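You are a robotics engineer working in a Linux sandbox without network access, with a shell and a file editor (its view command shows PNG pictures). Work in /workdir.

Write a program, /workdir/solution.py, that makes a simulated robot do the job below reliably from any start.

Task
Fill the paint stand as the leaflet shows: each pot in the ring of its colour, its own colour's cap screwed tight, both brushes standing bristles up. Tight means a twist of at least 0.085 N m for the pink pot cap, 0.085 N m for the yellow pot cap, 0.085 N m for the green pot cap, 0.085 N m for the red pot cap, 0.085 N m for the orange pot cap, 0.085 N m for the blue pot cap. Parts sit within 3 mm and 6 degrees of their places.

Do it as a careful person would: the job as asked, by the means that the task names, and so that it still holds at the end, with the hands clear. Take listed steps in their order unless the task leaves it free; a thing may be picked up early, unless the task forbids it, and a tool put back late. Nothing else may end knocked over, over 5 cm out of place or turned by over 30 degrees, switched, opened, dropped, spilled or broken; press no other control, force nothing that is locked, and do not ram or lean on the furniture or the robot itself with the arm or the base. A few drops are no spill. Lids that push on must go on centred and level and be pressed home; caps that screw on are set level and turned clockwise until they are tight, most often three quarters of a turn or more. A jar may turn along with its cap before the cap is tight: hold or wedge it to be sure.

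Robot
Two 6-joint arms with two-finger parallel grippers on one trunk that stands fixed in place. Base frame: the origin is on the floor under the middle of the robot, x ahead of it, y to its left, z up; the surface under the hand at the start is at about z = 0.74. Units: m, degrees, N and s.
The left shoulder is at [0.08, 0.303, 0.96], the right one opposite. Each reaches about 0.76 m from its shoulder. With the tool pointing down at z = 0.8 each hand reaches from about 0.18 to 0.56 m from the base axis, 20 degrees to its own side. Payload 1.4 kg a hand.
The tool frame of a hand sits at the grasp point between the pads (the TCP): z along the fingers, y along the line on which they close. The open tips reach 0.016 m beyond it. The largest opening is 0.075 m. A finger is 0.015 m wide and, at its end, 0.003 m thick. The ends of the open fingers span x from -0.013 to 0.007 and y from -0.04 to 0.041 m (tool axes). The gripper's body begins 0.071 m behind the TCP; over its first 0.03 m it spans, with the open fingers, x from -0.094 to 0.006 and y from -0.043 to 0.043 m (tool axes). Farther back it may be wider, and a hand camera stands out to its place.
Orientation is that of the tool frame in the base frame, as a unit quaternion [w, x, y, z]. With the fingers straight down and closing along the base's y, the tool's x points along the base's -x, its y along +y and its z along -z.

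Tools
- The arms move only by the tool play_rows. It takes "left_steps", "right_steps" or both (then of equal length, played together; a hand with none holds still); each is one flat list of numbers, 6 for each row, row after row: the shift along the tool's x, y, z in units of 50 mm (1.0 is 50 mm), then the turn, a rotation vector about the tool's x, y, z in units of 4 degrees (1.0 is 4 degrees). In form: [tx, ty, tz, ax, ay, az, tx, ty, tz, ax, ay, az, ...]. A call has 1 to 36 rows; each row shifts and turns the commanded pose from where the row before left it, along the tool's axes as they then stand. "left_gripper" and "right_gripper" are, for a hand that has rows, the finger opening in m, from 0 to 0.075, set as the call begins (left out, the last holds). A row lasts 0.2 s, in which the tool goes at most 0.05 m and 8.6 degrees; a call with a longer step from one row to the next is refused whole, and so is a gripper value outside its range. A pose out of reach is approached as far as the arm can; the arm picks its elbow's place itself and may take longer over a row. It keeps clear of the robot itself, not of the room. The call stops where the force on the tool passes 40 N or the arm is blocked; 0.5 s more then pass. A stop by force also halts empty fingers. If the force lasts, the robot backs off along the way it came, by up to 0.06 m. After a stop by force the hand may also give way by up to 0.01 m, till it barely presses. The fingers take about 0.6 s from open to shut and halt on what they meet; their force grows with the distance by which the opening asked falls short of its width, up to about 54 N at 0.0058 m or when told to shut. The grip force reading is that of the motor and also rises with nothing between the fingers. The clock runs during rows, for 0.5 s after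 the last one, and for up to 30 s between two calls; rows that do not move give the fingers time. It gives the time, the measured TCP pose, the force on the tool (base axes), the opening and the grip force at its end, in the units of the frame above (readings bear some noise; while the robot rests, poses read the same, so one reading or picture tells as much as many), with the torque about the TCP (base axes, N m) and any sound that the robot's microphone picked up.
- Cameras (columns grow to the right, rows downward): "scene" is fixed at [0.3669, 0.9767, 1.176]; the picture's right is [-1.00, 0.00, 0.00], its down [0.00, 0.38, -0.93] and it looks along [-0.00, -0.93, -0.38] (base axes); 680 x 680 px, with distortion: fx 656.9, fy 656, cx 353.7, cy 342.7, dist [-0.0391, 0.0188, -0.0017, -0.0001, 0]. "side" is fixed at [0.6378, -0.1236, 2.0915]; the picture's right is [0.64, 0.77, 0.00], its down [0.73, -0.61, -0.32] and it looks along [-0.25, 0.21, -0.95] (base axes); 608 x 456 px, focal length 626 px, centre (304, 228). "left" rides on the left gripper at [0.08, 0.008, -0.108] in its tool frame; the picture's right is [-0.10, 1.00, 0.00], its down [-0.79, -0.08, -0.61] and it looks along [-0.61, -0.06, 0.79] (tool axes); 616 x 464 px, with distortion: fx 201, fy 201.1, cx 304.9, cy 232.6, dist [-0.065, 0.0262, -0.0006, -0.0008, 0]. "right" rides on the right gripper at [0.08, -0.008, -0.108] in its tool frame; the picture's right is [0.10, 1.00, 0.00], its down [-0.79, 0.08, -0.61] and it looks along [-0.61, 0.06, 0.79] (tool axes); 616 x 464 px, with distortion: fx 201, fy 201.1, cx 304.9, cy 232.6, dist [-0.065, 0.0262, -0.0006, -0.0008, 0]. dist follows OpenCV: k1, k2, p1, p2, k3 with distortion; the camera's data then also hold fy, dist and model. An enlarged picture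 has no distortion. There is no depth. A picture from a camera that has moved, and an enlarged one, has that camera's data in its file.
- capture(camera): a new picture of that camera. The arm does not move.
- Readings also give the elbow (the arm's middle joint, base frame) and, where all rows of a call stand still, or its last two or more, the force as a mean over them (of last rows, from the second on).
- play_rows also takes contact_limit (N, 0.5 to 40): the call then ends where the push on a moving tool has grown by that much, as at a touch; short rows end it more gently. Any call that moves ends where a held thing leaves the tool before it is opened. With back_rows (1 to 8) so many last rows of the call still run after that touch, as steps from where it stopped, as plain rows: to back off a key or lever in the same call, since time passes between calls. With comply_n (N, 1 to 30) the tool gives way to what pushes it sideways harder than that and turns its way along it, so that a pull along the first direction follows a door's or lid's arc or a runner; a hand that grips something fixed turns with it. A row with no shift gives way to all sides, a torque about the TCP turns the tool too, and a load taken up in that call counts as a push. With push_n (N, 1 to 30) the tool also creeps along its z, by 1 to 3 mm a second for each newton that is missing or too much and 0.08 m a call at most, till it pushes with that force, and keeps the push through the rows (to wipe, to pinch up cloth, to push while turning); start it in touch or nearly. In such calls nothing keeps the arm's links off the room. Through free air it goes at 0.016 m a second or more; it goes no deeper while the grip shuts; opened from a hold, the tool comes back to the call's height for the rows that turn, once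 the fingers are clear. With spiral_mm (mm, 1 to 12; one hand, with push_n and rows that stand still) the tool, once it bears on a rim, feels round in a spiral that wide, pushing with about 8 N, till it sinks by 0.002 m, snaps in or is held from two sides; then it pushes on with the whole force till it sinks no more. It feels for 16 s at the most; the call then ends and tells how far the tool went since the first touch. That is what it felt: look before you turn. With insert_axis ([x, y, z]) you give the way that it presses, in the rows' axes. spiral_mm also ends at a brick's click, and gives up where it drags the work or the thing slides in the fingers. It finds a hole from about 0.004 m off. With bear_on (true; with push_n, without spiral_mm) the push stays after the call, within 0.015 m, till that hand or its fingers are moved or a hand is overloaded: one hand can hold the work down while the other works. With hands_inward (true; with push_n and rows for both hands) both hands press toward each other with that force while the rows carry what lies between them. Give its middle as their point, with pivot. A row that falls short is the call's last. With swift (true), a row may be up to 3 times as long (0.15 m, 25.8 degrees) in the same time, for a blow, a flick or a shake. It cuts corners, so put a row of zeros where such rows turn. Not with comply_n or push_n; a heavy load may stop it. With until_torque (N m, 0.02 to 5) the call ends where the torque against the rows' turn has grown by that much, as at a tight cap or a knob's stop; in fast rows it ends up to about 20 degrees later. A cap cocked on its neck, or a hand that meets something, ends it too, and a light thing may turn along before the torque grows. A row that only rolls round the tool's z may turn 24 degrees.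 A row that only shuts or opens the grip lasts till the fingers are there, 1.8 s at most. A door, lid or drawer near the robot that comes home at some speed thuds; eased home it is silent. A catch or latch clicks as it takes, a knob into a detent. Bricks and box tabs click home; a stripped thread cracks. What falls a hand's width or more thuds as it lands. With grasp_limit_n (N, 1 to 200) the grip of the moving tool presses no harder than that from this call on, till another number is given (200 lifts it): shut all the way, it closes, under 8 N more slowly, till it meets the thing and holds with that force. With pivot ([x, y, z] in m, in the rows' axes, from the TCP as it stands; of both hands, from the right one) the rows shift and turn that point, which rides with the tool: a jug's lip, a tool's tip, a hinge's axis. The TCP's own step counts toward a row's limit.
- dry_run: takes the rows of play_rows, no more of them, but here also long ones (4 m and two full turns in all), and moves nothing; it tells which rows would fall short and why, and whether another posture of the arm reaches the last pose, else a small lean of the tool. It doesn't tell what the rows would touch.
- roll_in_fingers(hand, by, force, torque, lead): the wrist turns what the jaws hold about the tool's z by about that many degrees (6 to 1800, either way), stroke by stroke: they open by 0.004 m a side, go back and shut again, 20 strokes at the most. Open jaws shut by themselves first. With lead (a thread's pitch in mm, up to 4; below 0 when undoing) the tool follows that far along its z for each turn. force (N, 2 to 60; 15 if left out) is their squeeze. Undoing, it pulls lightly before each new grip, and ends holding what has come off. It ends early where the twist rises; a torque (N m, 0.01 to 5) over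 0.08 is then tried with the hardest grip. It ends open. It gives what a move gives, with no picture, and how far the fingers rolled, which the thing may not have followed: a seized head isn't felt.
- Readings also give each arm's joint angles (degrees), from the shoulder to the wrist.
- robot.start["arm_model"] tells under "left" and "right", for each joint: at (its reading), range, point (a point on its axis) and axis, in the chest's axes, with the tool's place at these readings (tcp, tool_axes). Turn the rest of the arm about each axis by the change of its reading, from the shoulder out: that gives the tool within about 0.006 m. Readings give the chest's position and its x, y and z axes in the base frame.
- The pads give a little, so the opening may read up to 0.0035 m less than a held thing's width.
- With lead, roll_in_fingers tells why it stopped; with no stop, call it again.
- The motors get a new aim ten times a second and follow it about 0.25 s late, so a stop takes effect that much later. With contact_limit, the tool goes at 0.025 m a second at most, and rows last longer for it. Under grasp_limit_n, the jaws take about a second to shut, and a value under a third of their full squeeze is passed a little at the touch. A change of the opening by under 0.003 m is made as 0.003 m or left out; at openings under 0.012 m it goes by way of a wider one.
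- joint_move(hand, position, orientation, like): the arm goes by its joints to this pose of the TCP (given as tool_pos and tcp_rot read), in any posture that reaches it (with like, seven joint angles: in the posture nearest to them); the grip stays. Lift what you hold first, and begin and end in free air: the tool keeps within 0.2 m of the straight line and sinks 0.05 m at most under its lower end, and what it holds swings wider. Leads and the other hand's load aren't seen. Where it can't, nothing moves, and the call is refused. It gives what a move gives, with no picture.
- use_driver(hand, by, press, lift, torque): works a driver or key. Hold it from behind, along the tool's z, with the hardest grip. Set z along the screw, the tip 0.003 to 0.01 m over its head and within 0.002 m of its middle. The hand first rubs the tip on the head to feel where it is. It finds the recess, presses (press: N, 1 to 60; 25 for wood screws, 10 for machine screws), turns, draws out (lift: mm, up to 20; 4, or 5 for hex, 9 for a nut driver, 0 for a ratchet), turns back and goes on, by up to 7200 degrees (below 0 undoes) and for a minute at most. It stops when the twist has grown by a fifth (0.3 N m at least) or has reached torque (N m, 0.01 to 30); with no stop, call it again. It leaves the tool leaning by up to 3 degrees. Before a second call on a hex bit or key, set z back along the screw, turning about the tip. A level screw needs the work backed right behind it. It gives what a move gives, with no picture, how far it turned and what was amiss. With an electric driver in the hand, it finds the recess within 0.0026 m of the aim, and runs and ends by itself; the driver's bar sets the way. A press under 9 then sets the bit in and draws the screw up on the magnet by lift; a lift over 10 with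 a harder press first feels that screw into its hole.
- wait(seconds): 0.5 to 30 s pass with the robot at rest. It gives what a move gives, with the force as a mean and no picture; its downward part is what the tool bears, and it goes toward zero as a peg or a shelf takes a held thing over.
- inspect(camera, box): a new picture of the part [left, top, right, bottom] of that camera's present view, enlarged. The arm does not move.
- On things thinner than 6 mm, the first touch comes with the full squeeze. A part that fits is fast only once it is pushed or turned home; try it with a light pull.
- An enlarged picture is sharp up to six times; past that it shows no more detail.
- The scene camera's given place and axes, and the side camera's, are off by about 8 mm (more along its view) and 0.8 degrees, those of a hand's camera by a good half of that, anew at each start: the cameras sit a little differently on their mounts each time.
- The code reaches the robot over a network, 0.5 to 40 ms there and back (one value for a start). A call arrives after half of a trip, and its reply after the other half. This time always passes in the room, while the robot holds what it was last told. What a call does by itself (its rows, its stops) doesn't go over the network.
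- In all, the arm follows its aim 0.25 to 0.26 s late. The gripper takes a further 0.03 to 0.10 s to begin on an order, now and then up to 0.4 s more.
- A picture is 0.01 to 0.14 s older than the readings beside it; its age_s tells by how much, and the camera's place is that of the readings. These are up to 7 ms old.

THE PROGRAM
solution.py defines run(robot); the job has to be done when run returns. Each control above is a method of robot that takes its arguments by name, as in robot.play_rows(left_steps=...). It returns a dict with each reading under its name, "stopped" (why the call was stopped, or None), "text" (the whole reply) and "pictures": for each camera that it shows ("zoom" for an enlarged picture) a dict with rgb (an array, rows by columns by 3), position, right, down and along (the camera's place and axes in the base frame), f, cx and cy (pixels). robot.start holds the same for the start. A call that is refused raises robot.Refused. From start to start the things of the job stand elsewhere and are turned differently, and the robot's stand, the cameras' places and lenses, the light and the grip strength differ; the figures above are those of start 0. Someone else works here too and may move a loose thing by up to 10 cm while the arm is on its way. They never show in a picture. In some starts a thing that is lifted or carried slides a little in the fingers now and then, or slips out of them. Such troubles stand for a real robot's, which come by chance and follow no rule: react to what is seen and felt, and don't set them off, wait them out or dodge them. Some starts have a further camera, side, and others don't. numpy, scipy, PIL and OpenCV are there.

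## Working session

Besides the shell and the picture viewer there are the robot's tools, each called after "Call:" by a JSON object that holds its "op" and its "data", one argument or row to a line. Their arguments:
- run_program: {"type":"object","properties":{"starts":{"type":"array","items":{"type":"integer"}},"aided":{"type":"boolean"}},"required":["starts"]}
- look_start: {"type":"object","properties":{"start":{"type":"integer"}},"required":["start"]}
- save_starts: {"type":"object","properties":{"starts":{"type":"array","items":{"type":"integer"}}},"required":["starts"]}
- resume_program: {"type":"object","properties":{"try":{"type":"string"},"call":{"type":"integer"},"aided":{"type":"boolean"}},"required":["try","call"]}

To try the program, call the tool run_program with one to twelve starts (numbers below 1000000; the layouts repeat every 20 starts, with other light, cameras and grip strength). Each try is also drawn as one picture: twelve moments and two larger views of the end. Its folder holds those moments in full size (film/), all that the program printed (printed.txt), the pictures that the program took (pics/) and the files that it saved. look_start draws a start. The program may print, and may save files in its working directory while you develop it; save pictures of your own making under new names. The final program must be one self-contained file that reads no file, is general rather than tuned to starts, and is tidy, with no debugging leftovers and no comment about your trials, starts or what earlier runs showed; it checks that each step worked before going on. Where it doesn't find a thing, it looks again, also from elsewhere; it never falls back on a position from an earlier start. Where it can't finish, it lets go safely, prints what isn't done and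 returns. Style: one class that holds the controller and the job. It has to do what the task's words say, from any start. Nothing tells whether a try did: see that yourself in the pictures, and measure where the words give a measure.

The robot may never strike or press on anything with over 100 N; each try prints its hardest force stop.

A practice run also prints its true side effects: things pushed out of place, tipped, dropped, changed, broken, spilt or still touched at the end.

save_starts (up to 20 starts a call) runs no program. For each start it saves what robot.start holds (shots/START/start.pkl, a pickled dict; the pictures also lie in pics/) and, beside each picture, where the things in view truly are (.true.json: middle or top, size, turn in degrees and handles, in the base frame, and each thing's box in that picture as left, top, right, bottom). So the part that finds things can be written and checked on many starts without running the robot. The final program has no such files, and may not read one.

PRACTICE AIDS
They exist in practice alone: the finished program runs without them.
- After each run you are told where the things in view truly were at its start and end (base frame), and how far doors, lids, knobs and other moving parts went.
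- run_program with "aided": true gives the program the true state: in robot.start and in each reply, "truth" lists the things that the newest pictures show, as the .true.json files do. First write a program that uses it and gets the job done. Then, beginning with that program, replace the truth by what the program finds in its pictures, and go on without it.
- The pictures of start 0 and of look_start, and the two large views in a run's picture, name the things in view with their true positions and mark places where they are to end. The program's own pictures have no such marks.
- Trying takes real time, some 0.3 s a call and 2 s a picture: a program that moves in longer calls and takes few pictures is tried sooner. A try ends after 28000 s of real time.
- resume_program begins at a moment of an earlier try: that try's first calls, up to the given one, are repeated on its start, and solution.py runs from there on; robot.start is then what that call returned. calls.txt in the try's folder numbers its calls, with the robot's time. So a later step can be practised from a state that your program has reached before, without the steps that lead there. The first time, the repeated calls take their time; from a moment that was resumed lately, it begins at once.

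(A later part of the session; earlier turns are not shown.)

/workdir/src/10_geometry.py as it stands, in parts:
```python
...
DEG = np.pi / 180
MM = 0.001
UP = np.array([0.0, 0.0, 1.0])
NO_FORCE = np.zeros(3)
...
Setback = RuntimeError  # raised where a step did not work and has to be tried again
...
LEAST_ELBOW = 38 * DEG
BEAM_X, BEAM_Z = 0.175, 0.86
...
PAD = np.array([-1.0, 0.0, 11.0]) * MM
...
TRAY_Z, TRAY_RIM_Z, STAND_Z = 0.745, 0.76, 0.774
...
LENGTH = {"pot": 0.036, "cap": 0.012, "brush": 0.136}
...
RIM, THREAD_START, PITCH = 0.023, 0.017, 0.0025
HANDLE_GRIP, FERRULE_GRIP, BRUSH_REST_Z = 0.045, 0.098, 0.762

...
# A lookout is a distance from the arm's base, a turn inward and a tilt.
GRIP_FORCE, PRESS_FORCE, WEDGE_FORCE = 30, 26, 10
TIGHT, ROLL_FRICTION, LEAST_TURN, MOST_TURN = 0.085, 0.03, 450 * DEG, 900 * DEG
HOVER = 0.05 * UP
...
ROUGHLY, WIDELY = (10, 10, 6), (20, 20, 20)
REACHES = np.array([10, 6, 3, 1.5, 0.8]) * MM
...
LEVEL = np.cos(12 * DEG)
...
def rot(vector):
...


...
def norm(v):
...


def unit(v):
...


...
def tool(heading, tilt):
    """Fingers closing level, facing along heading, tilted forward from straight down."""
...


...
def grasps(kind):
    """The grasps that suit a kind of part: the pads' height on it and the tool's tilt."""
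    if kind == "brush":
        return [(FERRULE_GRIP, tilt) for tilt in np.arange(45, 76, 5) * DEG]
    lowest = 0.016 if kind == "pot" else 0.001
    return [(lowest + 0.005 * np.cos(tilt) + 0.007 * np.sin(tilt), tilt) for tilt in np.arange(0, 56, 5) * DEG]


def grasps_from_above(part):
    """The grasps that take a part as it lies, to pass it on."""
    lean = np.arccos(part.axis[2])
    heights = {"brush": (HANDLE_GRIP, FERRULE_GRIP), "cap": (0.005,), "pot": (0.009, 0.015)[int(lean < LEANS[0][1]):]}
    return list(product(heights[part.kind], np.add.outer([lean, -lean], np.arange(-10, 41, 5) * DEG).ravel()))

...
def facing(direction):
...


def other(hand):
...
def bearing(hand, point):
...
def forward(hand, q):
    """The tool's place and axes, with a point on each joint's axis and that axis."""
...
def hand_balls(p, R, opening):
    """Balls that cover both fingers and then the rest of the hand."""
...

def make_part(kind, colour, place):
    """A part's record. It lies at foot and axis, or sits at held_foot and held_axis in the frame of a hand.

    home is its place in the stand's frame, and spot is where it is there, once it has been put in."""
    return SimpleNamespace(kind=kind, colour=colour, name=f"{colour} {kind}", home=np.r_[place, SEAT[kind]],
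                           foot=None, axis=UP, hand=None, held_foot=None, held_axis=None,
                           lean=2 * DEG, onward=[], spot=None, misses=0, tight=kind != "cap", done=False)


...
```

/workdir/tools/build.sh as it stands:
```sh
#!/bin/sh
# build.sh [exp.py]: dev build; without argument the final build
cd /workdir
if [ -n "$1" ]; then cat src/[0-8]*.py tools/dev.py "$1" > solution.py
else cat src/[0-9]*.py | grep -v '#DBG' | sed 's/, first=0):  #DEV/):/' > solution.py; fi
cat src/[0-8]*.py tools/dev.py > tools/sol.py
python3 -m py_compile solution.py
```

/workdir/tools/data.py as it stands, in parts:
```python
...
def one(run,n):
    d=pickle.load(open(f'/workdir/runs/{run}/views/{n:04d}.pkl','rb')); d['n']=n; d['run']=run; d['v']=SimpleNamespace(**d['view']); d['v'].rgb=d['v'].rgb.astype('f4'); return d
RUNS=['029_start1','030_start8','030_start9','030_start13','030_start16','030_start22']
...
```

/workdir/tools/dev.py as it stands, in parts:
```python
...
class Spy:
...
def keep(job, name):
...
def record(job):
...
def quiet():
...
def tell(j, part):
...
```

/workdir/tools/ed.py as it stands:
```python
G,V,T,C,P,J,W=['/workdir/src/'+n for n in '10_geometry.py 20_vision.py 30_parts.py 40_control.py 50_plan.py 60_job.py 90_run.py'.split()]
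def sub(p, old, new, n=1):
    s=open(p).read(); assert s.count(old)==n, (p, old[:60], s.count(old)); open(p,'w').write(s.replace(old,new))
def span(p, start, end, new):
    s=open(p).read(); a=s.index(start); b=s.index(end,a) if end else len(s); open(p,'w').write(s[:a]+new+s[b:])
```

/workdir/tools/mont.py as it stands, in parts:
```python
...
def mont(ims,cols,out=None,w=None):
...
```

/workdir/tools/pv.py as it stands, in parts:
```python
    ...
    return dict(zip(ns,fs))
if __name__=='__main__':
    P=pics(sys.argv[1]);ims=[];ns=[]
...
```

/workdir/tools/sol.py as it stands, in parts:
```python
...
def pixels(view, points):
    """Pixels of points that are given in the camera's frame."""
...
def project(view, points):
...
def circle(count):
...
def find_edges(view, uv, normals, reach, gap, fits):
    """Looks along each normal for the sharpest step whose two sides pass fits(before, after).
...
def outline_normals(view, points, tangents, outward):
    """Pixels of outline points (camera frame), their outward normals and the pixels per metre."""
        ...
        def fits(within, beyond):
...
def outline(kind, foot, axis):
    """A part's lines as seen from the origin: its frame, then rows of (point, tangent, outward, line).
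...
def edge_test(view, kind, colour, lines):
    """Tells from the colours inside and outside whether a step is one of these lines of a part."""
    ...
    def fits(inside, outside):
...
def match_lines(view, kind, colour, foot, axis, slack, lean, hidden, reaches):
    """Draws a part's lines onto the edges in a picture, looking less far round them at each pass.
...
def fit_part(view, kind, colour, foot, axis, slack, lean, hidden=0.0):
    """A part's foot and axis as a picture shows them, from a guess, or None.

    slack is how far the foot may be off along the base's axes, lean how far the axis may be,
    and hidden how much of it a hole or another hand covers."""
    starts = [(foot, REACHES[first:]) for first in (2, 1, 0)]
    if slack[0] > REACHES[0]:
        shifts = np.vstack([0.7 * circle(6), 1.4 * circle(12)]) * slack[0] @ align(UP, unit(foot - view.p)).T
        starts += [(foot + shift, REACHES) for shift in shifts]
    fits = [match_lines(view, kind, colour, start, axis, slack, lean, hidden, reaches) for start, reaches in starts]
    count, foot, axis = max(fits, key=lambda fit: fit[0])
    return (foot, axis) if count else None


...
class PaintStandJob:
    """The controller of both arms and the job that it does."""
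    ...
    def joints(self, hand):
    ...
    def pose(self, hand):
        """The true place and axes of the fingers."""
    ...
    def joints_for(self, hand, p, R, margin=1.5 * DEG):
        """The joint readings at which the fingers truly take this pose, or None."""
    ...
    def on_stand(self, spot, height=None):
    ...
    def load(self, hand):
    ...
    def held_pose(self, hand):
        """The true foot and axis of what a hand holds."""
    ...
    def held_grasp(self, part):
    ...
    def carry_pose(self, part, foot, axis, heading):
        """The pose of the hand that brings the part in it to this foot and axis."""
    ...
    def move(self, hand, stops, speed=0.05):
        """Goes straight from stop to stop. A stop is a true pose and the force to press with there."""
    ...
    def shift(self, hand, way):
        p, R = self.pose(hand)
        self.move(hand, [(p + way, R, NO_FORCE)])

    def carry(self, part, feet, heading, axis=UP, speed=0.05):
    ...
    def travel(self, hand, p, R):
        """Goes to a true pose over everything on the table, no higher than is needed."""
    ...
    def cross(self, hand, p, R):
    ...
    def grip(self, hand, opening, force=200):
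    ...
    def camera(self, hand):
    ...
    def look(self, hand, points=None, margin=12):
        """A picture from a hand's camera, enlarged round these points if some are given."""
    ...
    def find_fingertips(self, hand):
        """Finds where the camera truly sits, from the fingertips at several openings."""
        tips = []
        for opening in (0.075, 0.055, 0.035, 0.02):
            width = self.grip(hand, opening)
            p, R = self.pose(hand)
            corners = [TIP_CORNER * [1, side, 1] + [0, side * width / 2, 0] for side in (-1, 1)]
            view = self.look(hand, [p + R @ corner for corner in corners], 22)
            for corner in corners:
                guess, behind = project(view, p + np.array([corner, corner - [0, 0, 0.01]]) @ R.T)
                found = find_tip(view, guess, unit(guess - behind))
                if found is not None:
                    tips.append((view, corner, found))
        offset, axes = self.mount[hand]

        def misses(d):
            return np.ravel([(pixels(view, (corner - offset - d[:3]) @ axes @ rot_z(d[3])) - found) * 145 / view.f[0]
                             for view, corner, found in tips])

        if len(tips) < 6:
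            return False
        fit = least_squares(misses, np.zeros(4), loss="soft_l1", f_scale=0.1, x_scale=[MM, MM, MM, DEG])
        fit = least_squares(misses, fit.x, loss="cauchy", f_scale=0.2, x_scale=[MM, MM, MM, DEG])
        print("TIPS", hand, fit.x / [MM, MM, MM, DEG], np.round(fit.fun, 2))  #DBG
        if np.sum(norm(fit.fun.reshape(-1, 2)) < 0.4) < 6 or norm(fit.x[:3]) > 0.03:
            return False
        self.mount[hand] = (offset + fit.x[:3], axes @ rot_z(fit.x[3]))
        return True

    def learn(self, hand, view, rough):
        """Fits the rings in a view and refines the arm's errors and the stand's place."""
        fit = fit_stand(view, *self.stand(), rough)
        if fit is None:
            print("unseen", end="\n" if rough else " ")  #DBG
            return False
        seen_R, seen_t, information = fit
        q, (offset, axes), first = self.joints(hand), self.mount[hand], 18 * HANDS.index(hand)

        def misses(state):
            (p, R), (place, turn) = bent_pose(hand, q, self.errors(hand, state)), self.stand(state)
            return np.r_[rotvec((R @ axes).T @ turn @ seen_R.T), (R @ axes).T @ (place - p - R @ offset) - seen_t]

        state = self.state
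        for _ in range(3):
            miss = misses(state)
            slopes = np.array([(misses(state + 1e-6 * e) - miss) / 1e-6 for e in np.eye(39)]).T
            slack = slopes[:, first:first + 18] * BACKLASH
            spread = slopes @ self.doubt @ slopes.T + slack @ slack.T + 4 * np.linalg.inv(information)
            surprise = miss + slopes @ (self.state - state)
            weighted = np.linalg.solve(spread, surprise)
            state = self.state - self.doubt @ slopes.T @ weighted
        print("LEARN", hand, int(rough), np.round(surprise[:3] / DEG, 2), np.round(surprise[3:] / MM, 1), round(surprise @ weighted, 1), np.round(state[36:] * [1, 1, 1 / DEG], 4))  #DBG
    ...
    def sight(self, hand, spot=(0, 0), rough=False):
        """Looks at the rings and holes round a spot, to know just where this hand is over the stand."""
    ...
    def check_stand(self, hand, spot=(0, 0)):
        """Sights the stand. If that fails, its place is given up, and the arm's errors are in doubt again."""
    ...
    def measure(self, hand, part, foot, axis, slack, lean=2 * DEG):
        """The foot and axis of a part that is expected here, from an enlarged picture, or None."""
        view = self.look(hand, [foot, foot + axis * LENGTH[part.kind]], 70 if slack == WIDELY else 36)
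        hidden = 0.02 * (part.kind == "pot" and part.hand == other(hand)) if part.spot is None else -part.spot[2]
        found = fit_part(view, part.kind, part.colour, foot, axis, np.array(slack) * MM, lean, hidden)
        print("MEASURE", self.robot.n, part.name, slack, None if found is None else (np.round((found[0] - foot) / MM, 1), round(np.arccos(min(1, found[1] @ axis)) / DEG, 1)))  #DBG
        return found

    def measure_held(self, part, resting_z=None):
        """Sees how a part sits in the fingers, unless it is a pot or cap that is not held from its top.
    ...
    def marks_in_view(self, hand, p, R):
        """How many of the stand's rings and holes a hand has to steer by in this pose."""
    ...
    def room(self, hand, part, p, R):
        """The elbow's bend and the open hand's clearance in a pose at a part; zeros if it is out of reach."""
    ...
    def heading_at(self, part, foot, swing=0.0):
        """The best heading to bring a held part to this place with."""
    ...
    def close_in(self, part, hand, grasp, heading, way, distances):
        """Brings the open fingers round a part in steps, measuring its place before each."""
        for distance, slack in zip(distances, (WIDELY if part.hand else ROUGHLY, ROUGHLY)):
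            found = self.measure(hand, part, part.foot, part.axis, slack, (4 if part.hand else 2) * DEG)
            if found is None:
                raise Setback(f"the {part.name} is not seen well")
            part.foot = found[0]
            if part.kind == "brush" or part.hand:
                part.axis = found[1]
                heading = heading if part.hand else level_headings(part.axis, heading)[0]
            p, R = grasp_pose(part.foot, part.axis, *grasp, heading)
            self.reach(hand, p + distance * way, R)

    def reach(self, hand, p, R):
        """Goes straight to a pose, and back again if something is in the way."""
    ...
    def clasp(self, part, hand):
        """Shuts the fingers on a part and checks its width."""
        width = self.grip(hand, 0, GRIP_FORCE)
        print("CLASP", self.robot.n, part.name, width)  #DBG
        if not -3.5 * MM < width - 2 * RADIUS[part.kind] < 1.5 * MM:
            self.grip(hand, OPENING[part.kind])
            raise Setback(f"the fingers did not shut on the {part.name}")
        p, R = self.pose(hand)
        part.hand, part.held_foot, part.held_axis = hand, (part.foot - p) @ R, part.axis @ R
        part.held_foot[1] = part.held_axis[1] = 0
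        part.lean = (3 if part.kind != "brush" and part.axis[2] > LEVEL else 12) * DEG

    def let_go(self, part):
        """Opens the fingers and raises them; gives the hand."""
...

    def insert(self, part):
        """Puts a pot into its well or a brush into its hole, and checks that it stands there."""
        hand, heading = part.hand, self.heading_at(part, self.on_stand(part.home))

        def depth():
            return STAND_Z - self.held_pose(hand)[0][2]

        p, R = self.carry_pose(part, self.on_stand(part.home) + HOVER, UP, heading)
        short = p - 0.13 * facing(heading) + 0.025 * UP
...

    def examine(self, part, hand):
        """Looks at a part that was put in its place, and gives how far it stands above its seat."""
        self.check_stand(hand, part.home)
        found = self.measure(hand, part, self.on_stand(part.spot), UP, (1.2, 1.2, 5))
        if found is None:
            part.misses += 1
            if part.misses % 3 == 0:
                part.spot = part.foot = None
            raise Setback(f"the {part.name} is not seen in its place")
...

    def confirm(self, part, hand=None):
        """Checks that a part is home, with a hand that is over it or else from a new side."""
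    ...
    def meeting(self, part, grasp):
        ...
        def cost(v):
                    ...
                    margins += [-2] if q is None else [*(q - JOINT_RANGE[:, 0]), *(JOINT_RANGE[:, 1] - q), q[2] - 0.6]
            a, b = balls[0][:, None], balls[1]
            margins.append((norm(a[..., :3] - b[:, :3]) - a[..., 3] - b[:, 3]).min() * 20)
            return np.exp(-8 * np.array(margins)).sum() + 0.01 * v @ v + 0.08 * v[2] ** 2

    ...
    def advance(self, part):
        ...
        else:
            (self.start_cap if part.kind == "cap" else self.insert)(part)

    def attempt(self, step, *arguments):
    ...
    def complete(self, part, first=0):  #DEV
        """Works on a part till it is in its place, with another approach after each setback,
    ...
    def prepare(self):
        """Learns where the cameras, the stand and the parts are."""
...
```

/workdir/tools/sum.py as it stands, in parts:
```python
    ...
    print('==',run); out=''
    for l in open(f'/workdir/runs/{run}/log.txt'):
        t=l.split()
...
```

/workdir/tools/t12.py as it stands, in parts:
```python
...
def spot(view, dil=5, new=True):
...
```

```bash
cd /workdir/tools && cat > p61.py <<'E'
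from ed import *
sub(G,"HANDLE_GRIP, FERRULE_GRIP, BRUSH_REST_Z = 0.045, 0.098, 0.762","HANDLE_GRIP, HANDLE_END, FERRULE_GRIP, BRUSH_BITE, BRUSH_REST_Z = 0.045, 0.088, 0.098, 0.004, 0.762")
sub(G,"GRIP_FORCE, PRESS_FORCE, WEDGE_FORCE = 30, 26, 10","GRIP_FORCE = {\"pot\": 30, \"cap\": 30, \"brush\": 50}\nPRESS_FORCE, WEDGE_FORCE = 26, 10")
sub(T,"""    count, foot, axis = max(fits, key=lambda fit: fit[0])
    return (foot, axis) if count else None
""","""    if kind == "brush":
        # It may have swung in the fingers or come to lie aslant; such a match has to be clearly better.
        end, normal = foot + HANDLE_END * axis, unit(np.cross(foot - view.p, axis))
        for swung in (rot(angle * DEG * normal) @ axis for angle in range(-32, 33, 8)):
            start = end - HANDLE_END * swung
            count, *fit = match_lines(view, kind, colour, start, swung, 2 * slack, 8 * DEG, hidden, REACHES)
            fits.append((0.88 * count, *fit))
    count, foot, axis = max(fits, key=lambda fit: fit[0])
    view.counts = [round(fit[0]) for fit in fits]  #DBG
    return (foot, axis) if count else None
""")
sub(C,"""        view = self.look(hand, [foot, foot + axis * LENGTH[part.kind]], 70 if slack == WIDELY else 36)
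        hidden = 0.02 * (part.kind == "pot" and part.hand == other(hand)) if part.spot is None else -part.spot[2]
""","""        view = self.look(hand, [foot, foot + axis * LENGTH[part.kind]], 70 if slack == WIDELY else 36)
        hidden = 0.02 * (part.kind == "pot" and part.hand == other(hand))
        if part.spot is not None or part.kind == "brush" and axis[2] > LEVEL:
            hidden = max(STAND_Z - foot[2], 0)
""")
sub(C,"""/ DEG, 1)))  #DBG
        return found
""","""/ DEG, 1)), view.counts if part.kind == "brush" else "")  #DBG
        return found
""")
sub(C,"""        if found is not None:
            p, R = self.pose(part.hand)
            part.held_foot, part.held_axis = (found[0] - p) @ R, found[1] @ R
        return found is not None
""","""        if found is not None:
            self.set_held(part, *found)
        return found is not None

    def set_held(self, part, foot, axis):
        p, R = self.pose(part.hand)
        part.held_foot, part.held_axis = (foot - p) @ R, axis @ R

    def watch(self, brush):
        \"\"\"Takes the free hand to where it sees a held brush from the side; tells whether it sees the stand there.\"\"\"
        hand, foot = other(brush.hand), self.on_stand(brush.home, 0)
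        line = unit((foot - self.camera(brush.hand)[0]) * [1, 1, 0])
        busy, places = arm_balls(brush.hand, self.joints(brush.hand)), []
        for turn, distance in product(np.arange(-80, 81, 10) * DEG, (0.22, 0.28, 0.34, 0.4)):
            heading = bearing(hand, foot) + turn
            R, eye = tool(heading, np.arctan2(distance, 0.2) - 16 * DEG), foot - distance * facing(heading) + 0.2 * UP
            p = eye - R @ self.mount[hand][0]
            q, across = self.joints_for(hand, p, R, 12 * DEG), norm(np.cross(line, facing(heading)))
            if q is not None and q[2] > LEAST_ELBOW and across > 0.5 and eye[0] > BEAM_X:
                if gap_between(busy, arm_balls(hand, q)) > 0.045:
                    places.append((across - distance - 0.15 * abs(turn), p, R))
        print("WATCH", len(places), max(places, key=lambda place: place[0])[:2] if places else None)  #DBG
        if places:
            self.travel(hand, *max(places, key=lambda place: place[0])[1:])
        return bool(places) and self.sight(hand, brush.home, rough=True) and self.sight(hand, brush.home)

    def measure_across(self, brush, watched):
        \"\"\"Sees how a brush over its hole sits in the fingers. Its own hand's camera tells little of its distance,
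        so its line of sight is crossed with that of the watching hand.\"\"\"
        self.sight(brush.hand, brush.home)
        if not self.measure_held(brush):
            raise Setback(f"the {brush.name} is not seen well in the fingers")
        (foot, axis), watcher = self.held_pose(brush.hand), other(brush.hand)
        found = self.measure(watcher, brush, foot, axis, (5, 5, 5), 5 * DEG) if watched else None
        if found is not None:
            eye, plane = self.camera(brush.hand)[0], np.cross(found[0] - self.camera(watcher)[0], found[1])
            crossed = unit(np.cross(plane, np.cross(foot - eye, axis)))
            share = ((found[0] - eye) @ plane) / ((foot - eye) @ plane)
            print("ACROSS", self.robot.n, round((share - 1) * norm(foot - eye) / MM, 1), round(np.arccos(min(1, abs(crossed @ axis))) / DEG, 1), end=" ")  #DBG
            self.set_held(brush, eye + share * (foot - eye), crossed * np.sign(crossed @ axis))
        self.held_dbg(brush)  #DBG
""")
sub(G,'''def make_part(kind, colour, place):''','''def arm_balls(hand, q):
    """Balls that cover an open hand and its arm from the elbow on."""
    p, R, points, _ = forward(hand, q)
    centres = np.vstack([np.linspace(points[2], points[3], 6), points[4]])
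    return np.vstack([hand_balls(p, R, 0.075), np.c_[centres, np.full(7, 0.05)]])


def gap_between(balls, others):
    return (norm(balls[:, None, :3] - others[:, :3]) - balls[:, None, 3] - others[:, 3]).min()


def make_part(kind, colour, place):''')
sub(J,"""            a, b = balls[0][:, None], balls[1]
            margins.append((norm(a[..., :3] - b[:, :3]) - a[..., 3] - b[:, 3]).min() * 20)
""","""            margins.append(gap_between(*balls) * 20)
""")
sub(J,"""            self.reach(hand, p + distance * way, R)
""","""            inward = unit(R[:, 2] - (R[:, 2] @ part.axis) * part.axis)
            self.reach(hand, p + distance * way + BRUSH_BITE * (part.kind == "brush") * inward, R)
""")
sub(J,"self.grip(hand, 0, GRIP_FORCE)","self.grip(hand, 0, GRIP_FORCE[part.kind])")
sub(J,"""        p, R = self.pose(hand)
        part.hand, part.held_foot, part.held_axis = hand, (part.foot - p) @ R, part.axis @ R
""","""        part.hand = hand
        self.set_held(part, part.foot, part.axis)
""")
span(J,"    def insert(self, part):","    def examine(self",'''    def bring_over(self, part):
        """Brings a pot or brush over its place, and gives the hand's heading there."""
        hand, heading = part.hand, self.heading_at(part, self.on_stand(part.home))
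        p, R = self.carry_pose(part, self.on_stand(part.home) + HOVER, UP, heading)
        short = p - 0.13 * facing(heading) + 0.025 * UP
        if self.marks_in_view(hand, p, R) < 3 and self.room(hand, part, short, R)[1] > 0:
            self.travel(hand, short, R)
            self.sight(hand, part.home)
        self.travel(hand, *self.carry_pose(part, self.on_stand(part.home) + HOVER, UP, heading))
        self.check_stand(hand, part.home)
        self.measure_held(part)
        return heading

    def depth(self, part):
        return STAND_Z - self.held_pose(part.hand)[0][2]

    def seat(self, part, heading, aside=NO_FORCE):
        """Pushes a part that has entered its place to the bottom; tells whether it got there."""
        seated = self.carry_pose(part, self.on_stand(part.home) + aside, UP, heading)
        self.move(part.hand, [(*seated, force * -UP) for force in (0, 3, 3, 1)])
        print("SEATED", self.robot.n, np.round((self.held_pose(part.hand)[0] - self.on_stand(part.home)) / MM, 1))  #DBG
        return self.depth(part) > -0.66 * part.home[2]

    def insert_pot(self, pot):
        """Puts a pot into its well. Where it meets the rim, that shows just how it sits in the fingers."""
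        hand, heading = pot.hand, self.bring_over(pot)
        for attempt, beyond in enumerate(np.outer([0, 0, 1.5, -1.5, 3, -3], MM * facing(heading))):
            self.carry(pot, [self.on_stand(pot.home, 0.012)], heading)
            self.sight(hand, pot.home)
            if not attempt:
                self.measure_held(pot)
            feet = [self.on_stand(pot.home, height) + beyond for height in (0.003, -0.012)]
            self.carry(pot, feet, heading, speed=0.02)
            print("INSERT", self.robot.n, np.round((self.held_pose(hand)[0] - self.on_stand(pot.home)) / MM, 1))  #DBG
            if self.depth(pot) < 0.006:
                self.sight(hand, pot.home)
                self.measure_held(pot, STAND_Z)
            elif self.seat(pot, heading, beyond):
                pot.spot = pot.home
                return self.confirm(pot, self.let_go(pot))
        self.carry(pot, [self.on_stand(pot.home, 0.02)], heading)
        raise Setback(f"the {pot.name} does not go in")

    def insert_brush(self, brush):
        """Lines a brush up over its hole, lowers it, and lets go only once it is seen to be in."""
        heading, watched = self.bring_over(brush), self.watch(brush)

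        def miss():
            """How far the brush's axis passes from the middle of the hole's mouth."""
            self.measure_across(brush, watched)
            foot, axis = self.held_pose(brush.hand)
            return foot + axis * self.depth(brush) / axis[2] - self.on_stand(brush.home, 0)

        self.measure_across(brush, watched)
        for _ in range(4):
            aside = np.zeros(3)
            for _ in range(4):
                self.carry(brush, [self.on_stand(brush.home, height) + aside for height in (0.012, 0.006)], heading)
                off = miss()
                if norm(off) < 0.8 * MM:
                    break
                aside = np.clip(aside - 0.4 * off, -2 * MM, 2 * MM)
            aside = aside + self.wrong()  #DBG
            self.carry(brush, [self.on_stand(brush.home, -0.009) + aside], heading, speed=0.02)
            print("INSERT", self.robot.n, np.round((self.held_pose(brush.hand)[0] - self.on_stand(brush.home, 0)) / MM, 1))  #DBG
            if norm(miss()) < (2 if watched else 4) * MM and self.depth(brush) > 3 * MM:
                if self.seat(brush, heading, aside) and norm(miss()) < 4 * MM:
                    brush.spot = brush.home
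                    return self.confirm(brush, self.let_go(brush))
            self.shift(brush.hand, (self.depth(brush) + 0.02) * UP)
            self.measure_across(brush, watched)
        raise Setback(f"the {brush.name} does not go in")

''')
sub(J,"""            (self.start_cap if part.kind == "cap" else self.insert)(part)
""","""            {"pot": self.insert_pot, "cap": self.start_cap, "brush": self.insert_brush}[part.kind](part)
""")
E
python3 p61.py && cat >> dev.py <<'E'
def _held_dbg(j, b):
    f, ax = j.held_pose(b.hand); h, t = j.held_grasp(b); off = PAD - b.held_foot - h * b.held_axis
    T = j.robot.truth; br = [v for k, v in T.items() if k.startswith('brush')]
    tr = min(br, key=lambda v: norm(np.array(v['centre']) - f - .068 * ax)) if br else None
    print('HELD', np.round((f - j.on_stand(b.home, 0)) / MM, 1), 'lean', round(np.arccos(min(1, ax[2])) / DEG, 1), 'grasp', round(h / MM, 1), round(t / DEG, 1), 'bite', round(norm(off[::2]) * np.sign(off[2]) / MM, 1), 'true', tr and (round((tr['centre'][2] - .068 - .774) / MM), tr['tilt']))
PaintStandJob.held_dbg = _held_dbg
PaintStandJob.wrong = lambda j: j.wrongs.pop(0) if getattr(j, 'wrongs', None) else np.zeros(3)
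E
cd .. && cat > exp/e16.py <<'E'
def run(robot):
    say = quiet(); j = PaintStandJob(Spy(robot)); record(j); j.patience = 5
    j.prepare()
    try:
        for k, force in ((12, 30), (13, 50)):
            part = j.parts[k]; keep(j, str(k)); j.tag = part.name; print('=====', part.name); GRIP_FORCE['brush'] = force
            j.wrongs = [0.004 * facing(bearing('right', j.on_stand(part.home)) + np.pi)]
            if not j.complete(part): break
            tell(j, part)
    except KeyboardInterrupt: pass
    say('DONE', sum(p.done for p in j.parts), [(n, t.replace('the ', '')) for n, t in getattr(j, 'troubles', [])])
E
tools/build.sh exp/e16.py
```

```text
(no output)
```

Call:
{"op": "run_program", "data": {
  "starts": [400,416,409],
  "aided": true
}}

```text
start 400: the program ran to its end; ended at 272 s after 205 calls; force stops 0; side effects: none; picture: runs/056_start400/film.png
truly, at the start (base frame, m): paint stand middle [0.387, 0.135, 0.757], turned 96.0 degrees; pink paint pot middle [0.472, 0.471, 0.763], turned -38.0 degrees; yellow paint pot middle [0.313, 0.464, 0.763], turned -138.0 degrees; green paint pot middle [0.373, 0.372, 0.763], turned 10.0 degrees; red paint pot middle [0.476, 0.381, 0.763], turned -13.0 degrees; orange paint pot middle [0.316, 0.374, 0.763], turned -113.0 degrees; blue paint pot middle [0.413, 0.476, 0.763], turned -74.0 degrees; chubby brush middle [0.356, -0.199, 0.762], turned -92.0 degrees; chubby brush middle [0.355, -0.245, 0.762], turned -92.0 degrees; pink pot cap middle [0.294, -0.148, 0.751], turned -132.0 degrees; yellow pot cap middle [0.446, -0.153, 0.751], turned -52.0 degrees; green pot cap middle [0.356, -0.096, 0.751], turned -112.0 degrees; red pot cap middle [0.28, -0.094, 0.751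], turned -152.0 degrees; orange pot cap middle [0.37, -0.151, 0.751], turned -92.0 degrees; blue pot cap middle [0.431, -0.099, 0.751], turned -72.0 degrees; cap tray middle [0.361, -0.164, 0.75], turned -92.0 degrees
truly, at the end (base frame, m): paint stand middle [0.387, 0.135, 0.757], turned 96.0 degrees; pink paint pot middle [0.472, 0.471, 0.763], turned -38.0 degrees; yellow paint pot middle [0.313, 0.464, 0.763], turned -138.0 degrees; green paint pot middle [0.373, 0.372, 0.763], turned 10.0 degrees; red paint pot middle [0.476, 0.381, 0.763], turned -13.0 degrees; orange paint pot middle [0.316, 0.374, 0.763], turned -113.0 degrees; blue paint pot middle [0.413, 0.476, 0.763], turned -74.0 degrees; chubby brush middle [0.366, 0.01, 0.815], turned -54.0 degrees; chubby brush middle [0.34, 0.253, 0.815], turned 46.0 degrees; pink pot cap middle [0.294, -0.148, 0.751], turned -132.0 degrees; yellow pot cap middle [0.446, -0.153, 0.751], turned -52.0 degrees; green pot cap middle [0.356, -0.096, 0.751], turned -112.0 degrees; red pot cap middle [0.28, -0.093, 0.751], turned -152.0 degrees; orange pot cap middle [0.37, -0.15, 0.751], turned -92.0 degrees; blue pot cap middle [0.431, -0.098, 0.751], turned -72.0 degrees; cap tray middle [0.361, -0.163, 0.75], turned -92.0 degrees
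DONE 2 [(96, 'fingers did not shut on purple brush')]

start 416: the program ran to its end; ended at 206 s after 158 calls; force stops 0; side effects: none; picture: runs/056_start416/film.png
truly, at the start (base frame, m): paint stand middle [0.328, -0.01, 0.757], turned -149.0 degrees; pink paint pot middle [0.415, 0.307, 0.763], turned -47.0 degrees; yellow paint pot middle [0.256, 0.325, 0.763], turned -147.0 degrees; green paint pot middle [0.344, 0.257, 0.763], turned -55.0 degrees; red paint pot middle [0.405, 0.217, 0.763], turned -22.0 degrees; orange paint pot middle [0.246, 0.236, 0.763], turned -122.0 degrees; blue paint pot middle [0.336, 0.316, 0.763], turned -97.0 degrees; chubby brush middle [0.328, -0.35, 0.762], turned -86.0 degrees; chubby brush middle [0.331, -0.396, 0.762], turned -86.0 degrees; pink pot cap middle [0.26, -0.306, 0.751], turned -126.0 degrees; yellow pot cap middle [0.412, -0.295, 0.751], turned -46.0 degrees; green pot cap middle [0.316, -0.248, 0.751], turned -106.0 degrees; red pot cap middle [0.24, -0.254, 0.751], turned -146.0 degrees; orange pot cap middle [0.336, -0.301, 0.751], turned -86.0 degrees; blue pot cap middle [0.391, -0.242, 0.751], turned -66.0 degrees; pot tray middle [0.33, 0.271, 0.747], turned -97.0 degrees
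truly, at the end (base frame, m): paint stand middle [0.328, -0.01, 0.757], turned -149.0 degrees; pink paint pot middle [0.415, 0.307, 0.763], turned -47.0 degrees; yellow paint pot middle [0.256, 0.325, 0.763], turned -147.0 degrees; green paint pot middle [0.344, 0.257, 0.763], turned -55.0 degrees; red paint pot middle [0.405, 0.217, 0.763], turned -22.0 degrees; orange paint pot middle [0.246, 0.236, 0.763], turned -122.0 degrees; blue paint pot middle [0.336, 0.316, 0.763], turned -97.0 degrees; chubby brush middle [0.449, 0.023, 0.815], turned 12.0 degrees; chubby brush middle [0.241, -0.102, 0.815], turned 0.0 degrees; pink pot cap middle [0.26, -0.306, 0.751], turned -126.0 degrees; yellow pot cap middle [0.412, -0.295, 0.751], turned -46.0 degrees; green pot cap middle [0.316, -0.248, 0.751], turned -106.0 degrees; red pot cap middle [0.24, -0.254, 0.751], turned -146.0 degrees; orange pot cap middle [0.336, -0.301, 0.751], turned -86.0 degrees; blue pot cap middle [0.391, -0.242, 0.751], turned -66.0 degrees; paint set leaflet middle [0.698, 0.027, 0.873], turned -79.0 degrees
DONE 2 []

start 409: the program ran to its end; ended at 352 s after 256 calls; force stops 0; side effects: none; picture: runs/056_start409/film.png
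truly, at the start (base frame, m): paint stand middle [0.575, 0.038, 0.757], turned -24.0 degrees; pink paint pot middle [0.606, 0.385, 0.763], turned -32.0 degrees; yellow paint pot middle [0.447, 0.362, 0.763], turned -132.0 degrees; green paint pot middle [0.533, 0.274, 0.763], turned -15.0 degrees; red paint pot middle [0.618, 0.296, 0.763], turned -7.0 degrees; orange paint pot middle [0.46, 0.273, 0.763], turned -107.0 degrees; blue paint pot middle [0.526, 0.338, 0.763], turned 112.0 degrees; chubby brush middle [0.53, -0.295, 0.762], turned -87.0 degrees; chubby brush middle [0.532, -0.341, 0.762], turned -87.0 degrees; pink pot cap middle [0.464, -0.249, 0.751], turned -127.0 degrees; yellow pot cap middle [0.616, -0.242, 0.751], turned -47.0 degrees; green pot cap middle [0.521, -0.192, 0.751], turned -107.0 degrees; red pot cap middle [0.445, -0.195, 0.751], turned -147.0 degrees; orange pot cap middle [0.54, -0.245, 0.751], turned -87.0 degrees; blue pot cap middle [0.597, -0.189, 0.751], turned -67.0 degrees; cap tray middle [0.532, -0.26, 0.75], turned -87.0 degrees
truly, at the end (base frame, m): paint stand middle [0.575, 0.038, 0.757], turned -24.0 degrees; pink paint pot middle [0.606, 0.385, 0.763], turned -32.0 degrees; yellow paint pot middle [0.447, 0.362, 0.763], turned -132.0 degrees; green paint pot middle [0.533, 0.274, 0.763], turned -15.0 degrees; red paint pot middle [0.618, 0.296, 0.763], turned -7.0 degrees; orange paint pot middle [0.46, 0.273, 0.763], turned -107.0 degrees; blue paint pot middle [0.526, 0.338, 0.763], turned 112.0 degrees; chubby brush middle [0.477, 0.118, 0.815], turned -20.0 degrees; chubby brush middle [0.7, 0.019, 0.815], turned -6.0 degrees; pink pot cap middle [0.464, -0.248, 0.751], turned -128.0 degrees; yellow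 pot cap middle [0.616, -0.241, 0.751], turned -48.0 degrees; green pot cap middle [0.521, -0.191, 0.751], turned -108.0 degrees; red pot cap middle [0.446, -0.195, 0.751], turned -148.0 degrees; orange pot cap middle [0.54, -0.245, 0.751], turned -88.0 degrees; blue pot cap middle [0.597, -0.188, 0.751], turned -68.0 degrees; pot tray middle [0.533, 0.329, 0.747], turned -82.0 degrees
DONE 2 [(105, 'fingers did not shut on purple brush'), (114, 'left hand cannot reach [0.42  0.094 1.03 ]'), (123, 'purple brush is not seen well'), (123, 'there is no free place for purple brush'), (132, 'purple brush is not seen well')]
```

```bash
cd /workdir; cat > tools/bl.sh <<'E'
#!/bin/sh
# bl.sh RUN PATTERN: brush part of the log, condensed
awk '/===== purple/{f=1} f' /workdir/runs/$1/log.txt | grep -E "$2" | sed 's/purple brush//; s/array//g; s/np.float64//g; s/  */ /g' | cut -c1-${3:-150}
E
chmod +x tools/bl.sh; for s in 400 416; do tools/bl.sh 056_start$s 'ROUTE|CLASP|HELD|INSERT|SEATED|Setback|WATCH|EXAM'; echo; done
```

```text
ROUTE 10.6 right 0.045 105 0 [('pass', ([0.098, 0.785]))]
CLASP 82 0.0129
CLASP 95 0.0102
Setback: the fingers did not shut on the 
CLASP 109 0.0109
WATCH 7 ((0.49467027886436676), ([0.4087, 0.0709, 0.9443]))
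ACROSS 125 -1.7 3.9 HELD [-4.2 -2.2 22.5] lean 4.1 grasp 99.0 40.5 bite 11.8 true (22, 4)
ACROSS 129 -3.9 2.0 HELD [-0.7 -1.4 8.1] lean 0.0 grasp 96.7 40.5 bite 12.2 true (6, 0)
ACROSS 133 -1.1 3.9 HELD [0.4 1.4 2.6] lean 0.1 grasp 99.2 40.5 bite 12.1 true (3, 0)
ACROSS 137 -2.9 2.5 HELD [-0.3 1.4 6.5] lean 0.3 grasp 97.6 40.7 bite 11.8 true (5, 0)
ACROSS 141 -1.1 3.8 HELD [-0.1 0. 4.3] lean 0.1 grasp 99.2 40.5 bite 12.0 true (4, 0)
INSERT 142 [-2.9 -3. -9.8]
ACROSS 145 -3.4 1.7 HELD [-0.4 -0.3 -7.8] lean 1.6 grasp 96.6 38.9 bite 11.7 true (-10, 2)
SEATED 146 [-0.5 -1.4 2.3]
ACROSS 149 -1.1 3.0 HELD [ 0.5 0.5 -26.9] lean 2.4 grasp 98.3 37.1 bite 11.7 true (-27, 2)
EXAMINE 153 [ 0.3 -0.8 -0.8] 1.7
ROUTE 8.1 right 0.098 70 0 []
CLASP 164 0.0112
WATCH 12 ((0.6748900128288123), ([0.2678, 0.1341, 0.9364]))
ACROSS 177 3.7 1.5 HELD [-0. -0.3 17.6] lean 1.6 grasp 98.6 70.2 bite -0.3 true (17, 2)
ACROSS 181 3.5 3.5 HELD [-3.5 -1.3 3.1] lean 0.5 grasp 97.9 70.1 bite -0.4 true (2, 0)
ACROSS 185 3.0 3.1 HELD [-2.4 -2.8 2.2] lean 1.0 grasp 97.8 70.2 bite -0.4 true (1, 1)
ACROSS 189 4.4 4.7 HELD [ 2.8 -1.4 3.5] lean 0.4 grasp 98.1 70.2 bite -0.5 true (3, 0)
ACROSS 193 4.5 4.7 HELD [-0.5 1.5 4.6] lean 0.2 grasp 98.1 70.1 bite -0.6 true (4, 0)
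INSERT 194 [ 1. -0.9 -6.8]
ACROSS 197 -3.0 0.9 HELD [-0.3 0.1 -3.8] lean 0.5 grasp 94.9 70.2 bite -0.6 true (-8, 1)
SEATED 198 [0.1 0.5 4.1]
ACROSS 201 -2.2 1.5 HELD [ -0. 0.3 -23.3] lean 0.7 grasp 95.1 70.1 bite -0.5 true (-27, 1)
EXAMINE 205 [ 0.9 -0.5 1.4] 2.0

ROUTE 9.3 right 0.098 70 5 []
CLASP 75 0.0112
WATCH 3 ((0.3168876420431056), ([0.3185, 0.0215, 0.942 ]))
ACROSS 89 2.4 0.4 HELD [-0. 4.2 19.9] lean 1.8 grasp 98.2 70.3 bite 1.7 true (19, 2)
ACROSS 93 3.8 3.9 HELD [-1.4 -1.2 6.2] lean 0.5 grasp 97.9 70.2 bite 1.5 true (5, 1)
ACROSS 97 2.5 2.3 HELD [ 0.1 -0.3 3.9] lean 0.3 grasp 97.6 70.3 bite 1.6 true (3, 1)
INSERT 98 [ 0.9 -1.3 -9.5]
ACROSS 101 -3.2 0.8 HELD [-0.5 -0.7 -6.7] lean 0.4 grasp 94.7 70.5 bite 1.5 true (-11, 0)
SEATED 102 [0. 0.1 3.5]
ACROSS 105 -2.1 1.9 HELD [ -0. 0.1 -23.4] lean 1.4 grasp 95.1 70.1 bite 1.9 true (-27, 1)
EXAMINE 109 [-0.2 -0.9 1.6] 1.8
ROUTE 9.8 right 0.098 70 4 []
CLASP 121 0.0112
WATCH 2 ((0.35028820256220977), ([0.3059, 0.0827, 0.942 ]))
ACROSS 134 3.0 1.6 HELD [-0.1 -1.9 19.4] lean 1.1 grasp 100.5 70.7 bite 0.4 true (19, 2)
ACROSS 138 2.4 3.3 HELD [ 1.1 -0.1 6.7] lean 0.2 grasp 99.8 70.8 bite 0.4 true (6, 1)
ACROSS 142 2.9 3.7 HELD [-0.8 -0.4 1.2] lean 0.2 grasp 99.9 70.6 bite 0.5 true (0, 1)
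ACROSS 146 2.7 3.5 HELD [ 0.2 -0.2 3.9] lean 0.3 grasp 99.8 70.7 bite 0.4 true (3, 0)
INSERT 147 [ 1. -2. -7.4]
ACROSS 150 -3.4 0.3 HELD [-0.5 -0. -4.3] lean 0.8 grasp 97.2 70.5 bite 0.0 true (-8, 1)
SEATED 151 [-0.3 -0.1 3.8]
ACROSS 154 -3.3 0.0 HELD [ 0.2 -0.2 -23. ] lean 1.2 grasp 97.1 70.5 bite -0.1 true (-27, 1)
EXAMINE 158 [-0.2 -0.8 1.4] 1.6
```

```bash
cd /workdir && tools/bl.sh 056_start409 'ROUTE|CLASP|HELD|INSERT|Setback|WATCH|EXAM|AT |MEET' 120 | head -42; tools/bl.sh 056_start400 'MEASURE|AT |CLASP' 170 | head -24
```

```text
ROUTE 15.4 right 0.045 105 1 [('pass', ([0.098, 1.134]))]
AT 88 [-0. -0.3 -1.1]
AT 90 [0.1 1.4 0.1]
CLASP 91 0.0129
MEET 0.02 (([0.4046, 0.0041, 0.9678]), ([0.3945, 0.4089, 0.8229]), ([ 1.1089, -0.7086]))
AT 101 [1.1 0.9 0.6]
AT 103 [1. 0.2 0.2]
CLASP 104 0.0103
Setback: the fingers did not shut on the 
MEET 0.02 (([0.4054, 0.0045, 0.9679]), ([0.3922, 0.4038, 0.8265]), ([ 1.103 , -0.7185]))
Setback: the left hand cannot reach [0.42 0.094 1.03 ]
MEET 0.02 (([0.4054, 0.0045, 0.9679]), ([0.3922, 0.4038, 0.8265]), ([ 1.103 , -0.7185]))
Setback: the is not seen well
Setback: there is no free place for the 
MEET 0.02 (([0.4054, 0.0045, 0.9679]), ([0.3922, 0.4038, 0.8265]), ([ 1.103 , -0.7185]))
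Setback: the is not seen well
MEET 0.02 (([0.4054, 0.0045, 0.9679]), ([0.3922, 0.4038, 0.8265]), ([ 1.103 , -0.7185]))
AT 142 [ 0.6 -1.2 -0.7]
AT 144 [ 0.9 0.3 -0.1]
CLASP 145 0.011
WATCH 9 ((0.5483110302523634), ([ 0.6013, -0.1789, 0.9539]))
ACROSS 164 3.7 7.0 HELD [ 2.8 -2.9 23.8] lean 6.5 grasp 98.4 59.0 bite 9.1 true (23, 6)
ACROSS 168 2.7 6.6 HELD [-0.1 1.7 6.9] lean 0.3 grasp 97.9 59.0 bite 9.5 true (6, 0)
ACROSS 172 3.7 6.2 HELD [-0.6 2.4 2.7] lean 0.3 grasp 98.5 59.0 bite 9.2 true (3, 0)
ACROSS 176 3.5 6.1 HELD [-0.7 -1. 5.2] lean 0.1 grasp 98.4 59.0 bite 9.2 true (5, 0)
ACROSS 180 3.1 6.5 HELD [-1.1 -1.1 6.8] lean 0.2 grasp 98.1 59.0 bite 9.2 true (7, 0)
INSERT 181 [-3. -1.1 -8.1]
ACROSS 184 -2.4 3.4 HELD [-0.4 0.1 -5.5] lean 1.0 grasp 95.2 57.9 bite 8.9 true (-9, 1)
ACROSS 188 -1.7 4.1 HELD [ 0.1 -0.2 -24.5] lean 0.7 grasp 95.5 57.7 bite 8.9 true (-27, 1)
EXAMINE 192 [0.9 0.1 0.6] 2.3
ROUTE 9.6 right 0.045 105 2 [('pass', ([0.098, 0.785]))]
AT 200 [-0.3 -0.8 -0.8]
AT 202 [-1.4 1.2 -1.8]
CLASP 203 0.0129
MEET 0.02 (([ 0.4028, -0. , 0.9678]), ([0.1827, 0.5366, 0.8238]), ([ 1.1564, -0.6352]))
AT 213 [2.8 0.9 1.1]
AT 215 [1. 0.5 0.5]
CLASP 216 0.011
WATCH 17 ((0.6663702639227655), ([ 0.3998, -0.0235, 0.9426]))
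ACROSS 232 -1.6 4.5 HELD [-3. 2.5 22.4] lean 4.2 grasp 91.6 40.0 bite 12.2 true (22, 4)
ACROSS 236 -1.0 5.5 HELD [-2.4 1. 4.7] lean 0.1 grasp 92.3 40.0 bite 12.2 true (5, 0)
ACROSS 240 -0.7 5.1 HELD [0.7 0.6 5.2] lean 0.1 grasp 92.3 40.0 bite 12.2 true (6, 0)
MEASURE 78 (10, 10, 6) (([-0.2, 0.1, -3.7]), (1.9)) [103, 103, 103, 66, 69, 68, 91, 91, 92, 88, 68, 59]
AT 79 [ 1.2 -0.4 0.4]
MEASURE 80 (10, 10, 6) (([1.3, 0.8, 0.1]), (0.4)) [97, 94, 96, 72, 61, 0, 86, 85, 92, 90, 0, 77]
AT 81 [ 2.2 -0.2 0.3]
CLASP 82 0.0129
MEASURE 84 (5, 5, 5) (([1.3, 0.5, 0.4]), (0.3)) [89, 89, 89, 70, 0, 0, 80, 80, 0, 80, 0, 0]
MEASURE 87 (5, 5, 5) (([ 0.7, 1.6, -0.1]), (0.4)) [96, 97, 96, 0, 0, 40, 84, 84, 84, 84, 0, 0]
MEASURE 91 (20, 20, 20) (([ 0.8, -10.7, -1.9]), (4.9)) [78, 76, 76, 0, 41, 77, 74, 56, 0, 0, 0, 0, 37, 0, 0, 0, 0, 38, 35, 0, 0, 50, 0, 49, 70, 70, 66, 48, 50, 67]
AT 92 [0.9 1.1 0.4]
MEASURE 93 (10, 10, 6) (([-1.3, 2.8, 1.7]), (0.7)) [73, 72, 72, 0, 0, 0, 48, 63, 63, 52, 0, 56]
AT 94 [-1.1 -0.7 0.5]
CLASP 95 0.0102
MEASURE 101 (5, 5, 5) None [0, 0, 0, 0, 0, 0, 0, 0, 0, 0, 0, 0]
MEASURE 105 (20, 20, 20) (([ 19.5, -15.6, 18.7]), (32.7)) [0, 0, 0, 0, 0, 0, 0, 0, 0, 0, 0, 0, 0, 0, 0, 0, 0, 0, 0, 0, 0, 0, 0, 0, 0, 0, 0, 36, 51, 47]
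AT 106 [1.5 0.4 0.6]
MEASURE 107 (10, 10, 6) (([-27.3, 1.9, -0.8]), (23.6)) [0, 0, 0, 75, 76, 75, 62, 49, 42, 0, 42, 0]
AT 108 [0.7 0.8 0.1]
CLASP 109 0.0109
MEASURE 114 (5, 5, 5) (([-1.3, -4.5, -1. ]), (0.6)) [106, 105, 107, 0, 40, 55, 95, 93, 94, 83, 75, 59]
MEASURE 118 (5, 5, 5) (([-0.5, 0.2, 0.5]), (0.9)) [97, 97, 97, 0, 0, 58, 70, 85, 84, 76, 76, 55]
MEASURE 124 (5, 5, 5) (([ 0. , 0. , -0.1]), (0.3)) [96, 96, 96, 0, 44, 59, 72, 84, 84, 76, 73, 67]
MEASURE 125 (5, 5, 5) (([-2.5, 2.5, -0.7]), (6.2)) [119, 120, 120, 50, 55, 99, 106, 106, 106, 80, 78, 78]
MEASURE 128 (5, 5, 5) (([ 1.9, 1.5, -0.6]), (2.0)) [90, 91, 90, 0, 46, 62, 77, 81, 84, 79, 70, 64]
MEASURE 129 (5, 5, 5) (([-4. , 2.5, -1.9]), (5.3)) [116, 117, 117, 47, 54, 72, 100, 102, 101, 86, 80, 75]
```

```bash
cd /workdir && cat > tools/t40.py <<'E'
import sys,pickle,re
sys.path.insert(0,'/workdir/tools')
from sol import *
def V(run,n):
    d=pickle.load(open(f'/workdir/runs/{run}/views/{n:04d}.pkl','rb')); v=SimpleNamespace(**d['view']); v.rgb=v.rgb.astype('f4'); return v,d
H=np.arange(6,88,6)*MM
def sides(v,foot,axis):
    pts=foot+H[:,None]*axis; s=unit(np.cross(axis,foot-v.p)); out=[]
    for sg in (1,-1):
        uv,nr,den=outline_normals(v,(pts+sg*.007*s-v.p)@v.R,np.tile(axis@v.R,(len(H),1)),np.tile(sg*s@v.R,(len(H),1)))
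        off=find_edges(v,uv,nr,0.0025*den,np.clip(.7*MM*den,1.2,5),edge_test(v,'brush','purple',-np.ones(len(H))))
        out.append(7+off/den/MM)
    return np.array(out),s,den.mean()*MM
def stereo(run,n):
    (a,da),(b,db)=V(run,n-1),V(run,n)
    foot,axis=db['args'][2:4]
    f2=fit_part(b,'brush','purple',foot,axis,np.array([5,5,5])*MM,5*DEG,0)
    pl=np.cross(f2[0]-b.p,f2[1]); ax=unit(np.cross(pl,np.cross(foot-a.p,axis))); axis=ax*np.sign(ax@axis); foot=a.p+(foot-a.p)*((f2[0]-a.p)@pl)/((foot-a.p)@pl)
    return a,b,foot,axis,f2
if __name__=='__main__':
  for run in sys.argv[1:]:
    ns=[int(m.group(1)) for m in re.finditer(r'ACROSS (\d+) .*HELD \[.* (\S+)\] lean',open(f'/workdir/runs/{run}/log.txt').read()) if float(m.group(2))>15]
    for n in ns:
        a,b,foot,axis,f2=stereo(run,n)
        for v in (a,b):
            r,s,den=sides(v,foot,axis); print(run[-3:],n,'px/mm %.1f'%den,' '.join('%.2f'%x for x in r.mean(0)))
E
python3 tools/t40.py 056_start400 056_start416 056_start409
```

```text
400 125 px/mm 2.5 6.75 6.70 6.52 6.78 6.78 6.59 6.80 6.84 6.75 6.68 6.91 7.03 6.83 6.57
400 125 px/mm 1.8 6.76 6.73 6.71 6.74 6.72 6.83 6.81 6.70 6.75 6.70 6.79 6.73 6.75 6.53
400 177 px/mm 2.5 6.82 6.92 6.85 6.84 6.84 6.88 6.81 6.78 6.84 6.84 6.80 6.79 6.84 6.62
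400 177 px/mm 1.9 6.53 6.72 6.79 7.11 6.81 6.62 6.82 6.59 6.78 6.88 6.78 6.80 6.83 6.60
416 89 px/mm 2.4 6.71 6.81 6.83 6.99 6.86 6.82 6.77 7.71 7.38 7.10 5.85 5.73 5.73 5.63
416 89 px/mm 1.9 6.72 6.71 6.73 6.93 7.08 7.11 7.14 6.80 6.87 7.25 7.12 7.10 7.19 6.82
416 134 px/mm 2.5 6.74 6.78 6.76 6.80 7.69 7.63 6.83 6.83 6.85 6.90 5.95 5.95 5.97 5.79
416 134 px/mm 1.9 6.80 6.85 6.83 6.84 6.83 6.79 6.84 6.82 6.84 6.79 6.83 6.86 6.83 6.55
409 164 px/mm 2.5 6.77 6.76 6.76 6.77 6.74 6.72 6.79 6.77 6.76 6.75 6.71 6.74 6.74 6.57
409 164 px/mm 1.8 6.82 6.49 6.87 6.82 6.90 6.88 6.83 6.89 6.85 6.88 6.89 6.80 6.86 6.61
409 232 px/mm 2.5 6.75 6.68 6.58 7.22 6.69 6.72 6.71 6.98 6.72 6.82 6.72 6.76 6.78 6.52
409 232 px/mm 1.9 6.55 7.09 6.80 6.77 6.86 6.60 6.62 7.21 7.13 6.82 6.77 6.72 6.81 6.66
```

```bash
cd /workdir && cat > tools/t41.py <<'E'
from t40 import *
from mont import mont
ims=[]
for run,n in (('056_start400',125),('056_start400',177),('056_start409',232)):
    a,b,foot,axis,f2=stereo(run,n)
    for v in (a,b):
        fr,rows=outline('brush',(foot-v.p)@v.R,axis@v.R); uv=pixels(v,(foot-v.p)@v.R+rows[:,:3]@fr.T)
        for h in (0.002,0.09):
            c=project(v,foot+h*axis); k=5 ; M=np.array([[k,0,130-k*c[0]],[0,k,130-k*c[1]]])
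            im=cv2.warpAffine(v.rgb.astype('u1')[...,::-1],M,(260,260),flags=cv2.INTER_CUBIC)
            for u in uv: cv2.circle(im,tuple(np.round(M@np.r_[u,1]).astype(int).tolist()),1,(0,255,0),-1)
            ims.append(im)
mont(ims,4,'/workdir/v/a.png')
E
python3 tools/t41.py
```

```text
(no output)
```

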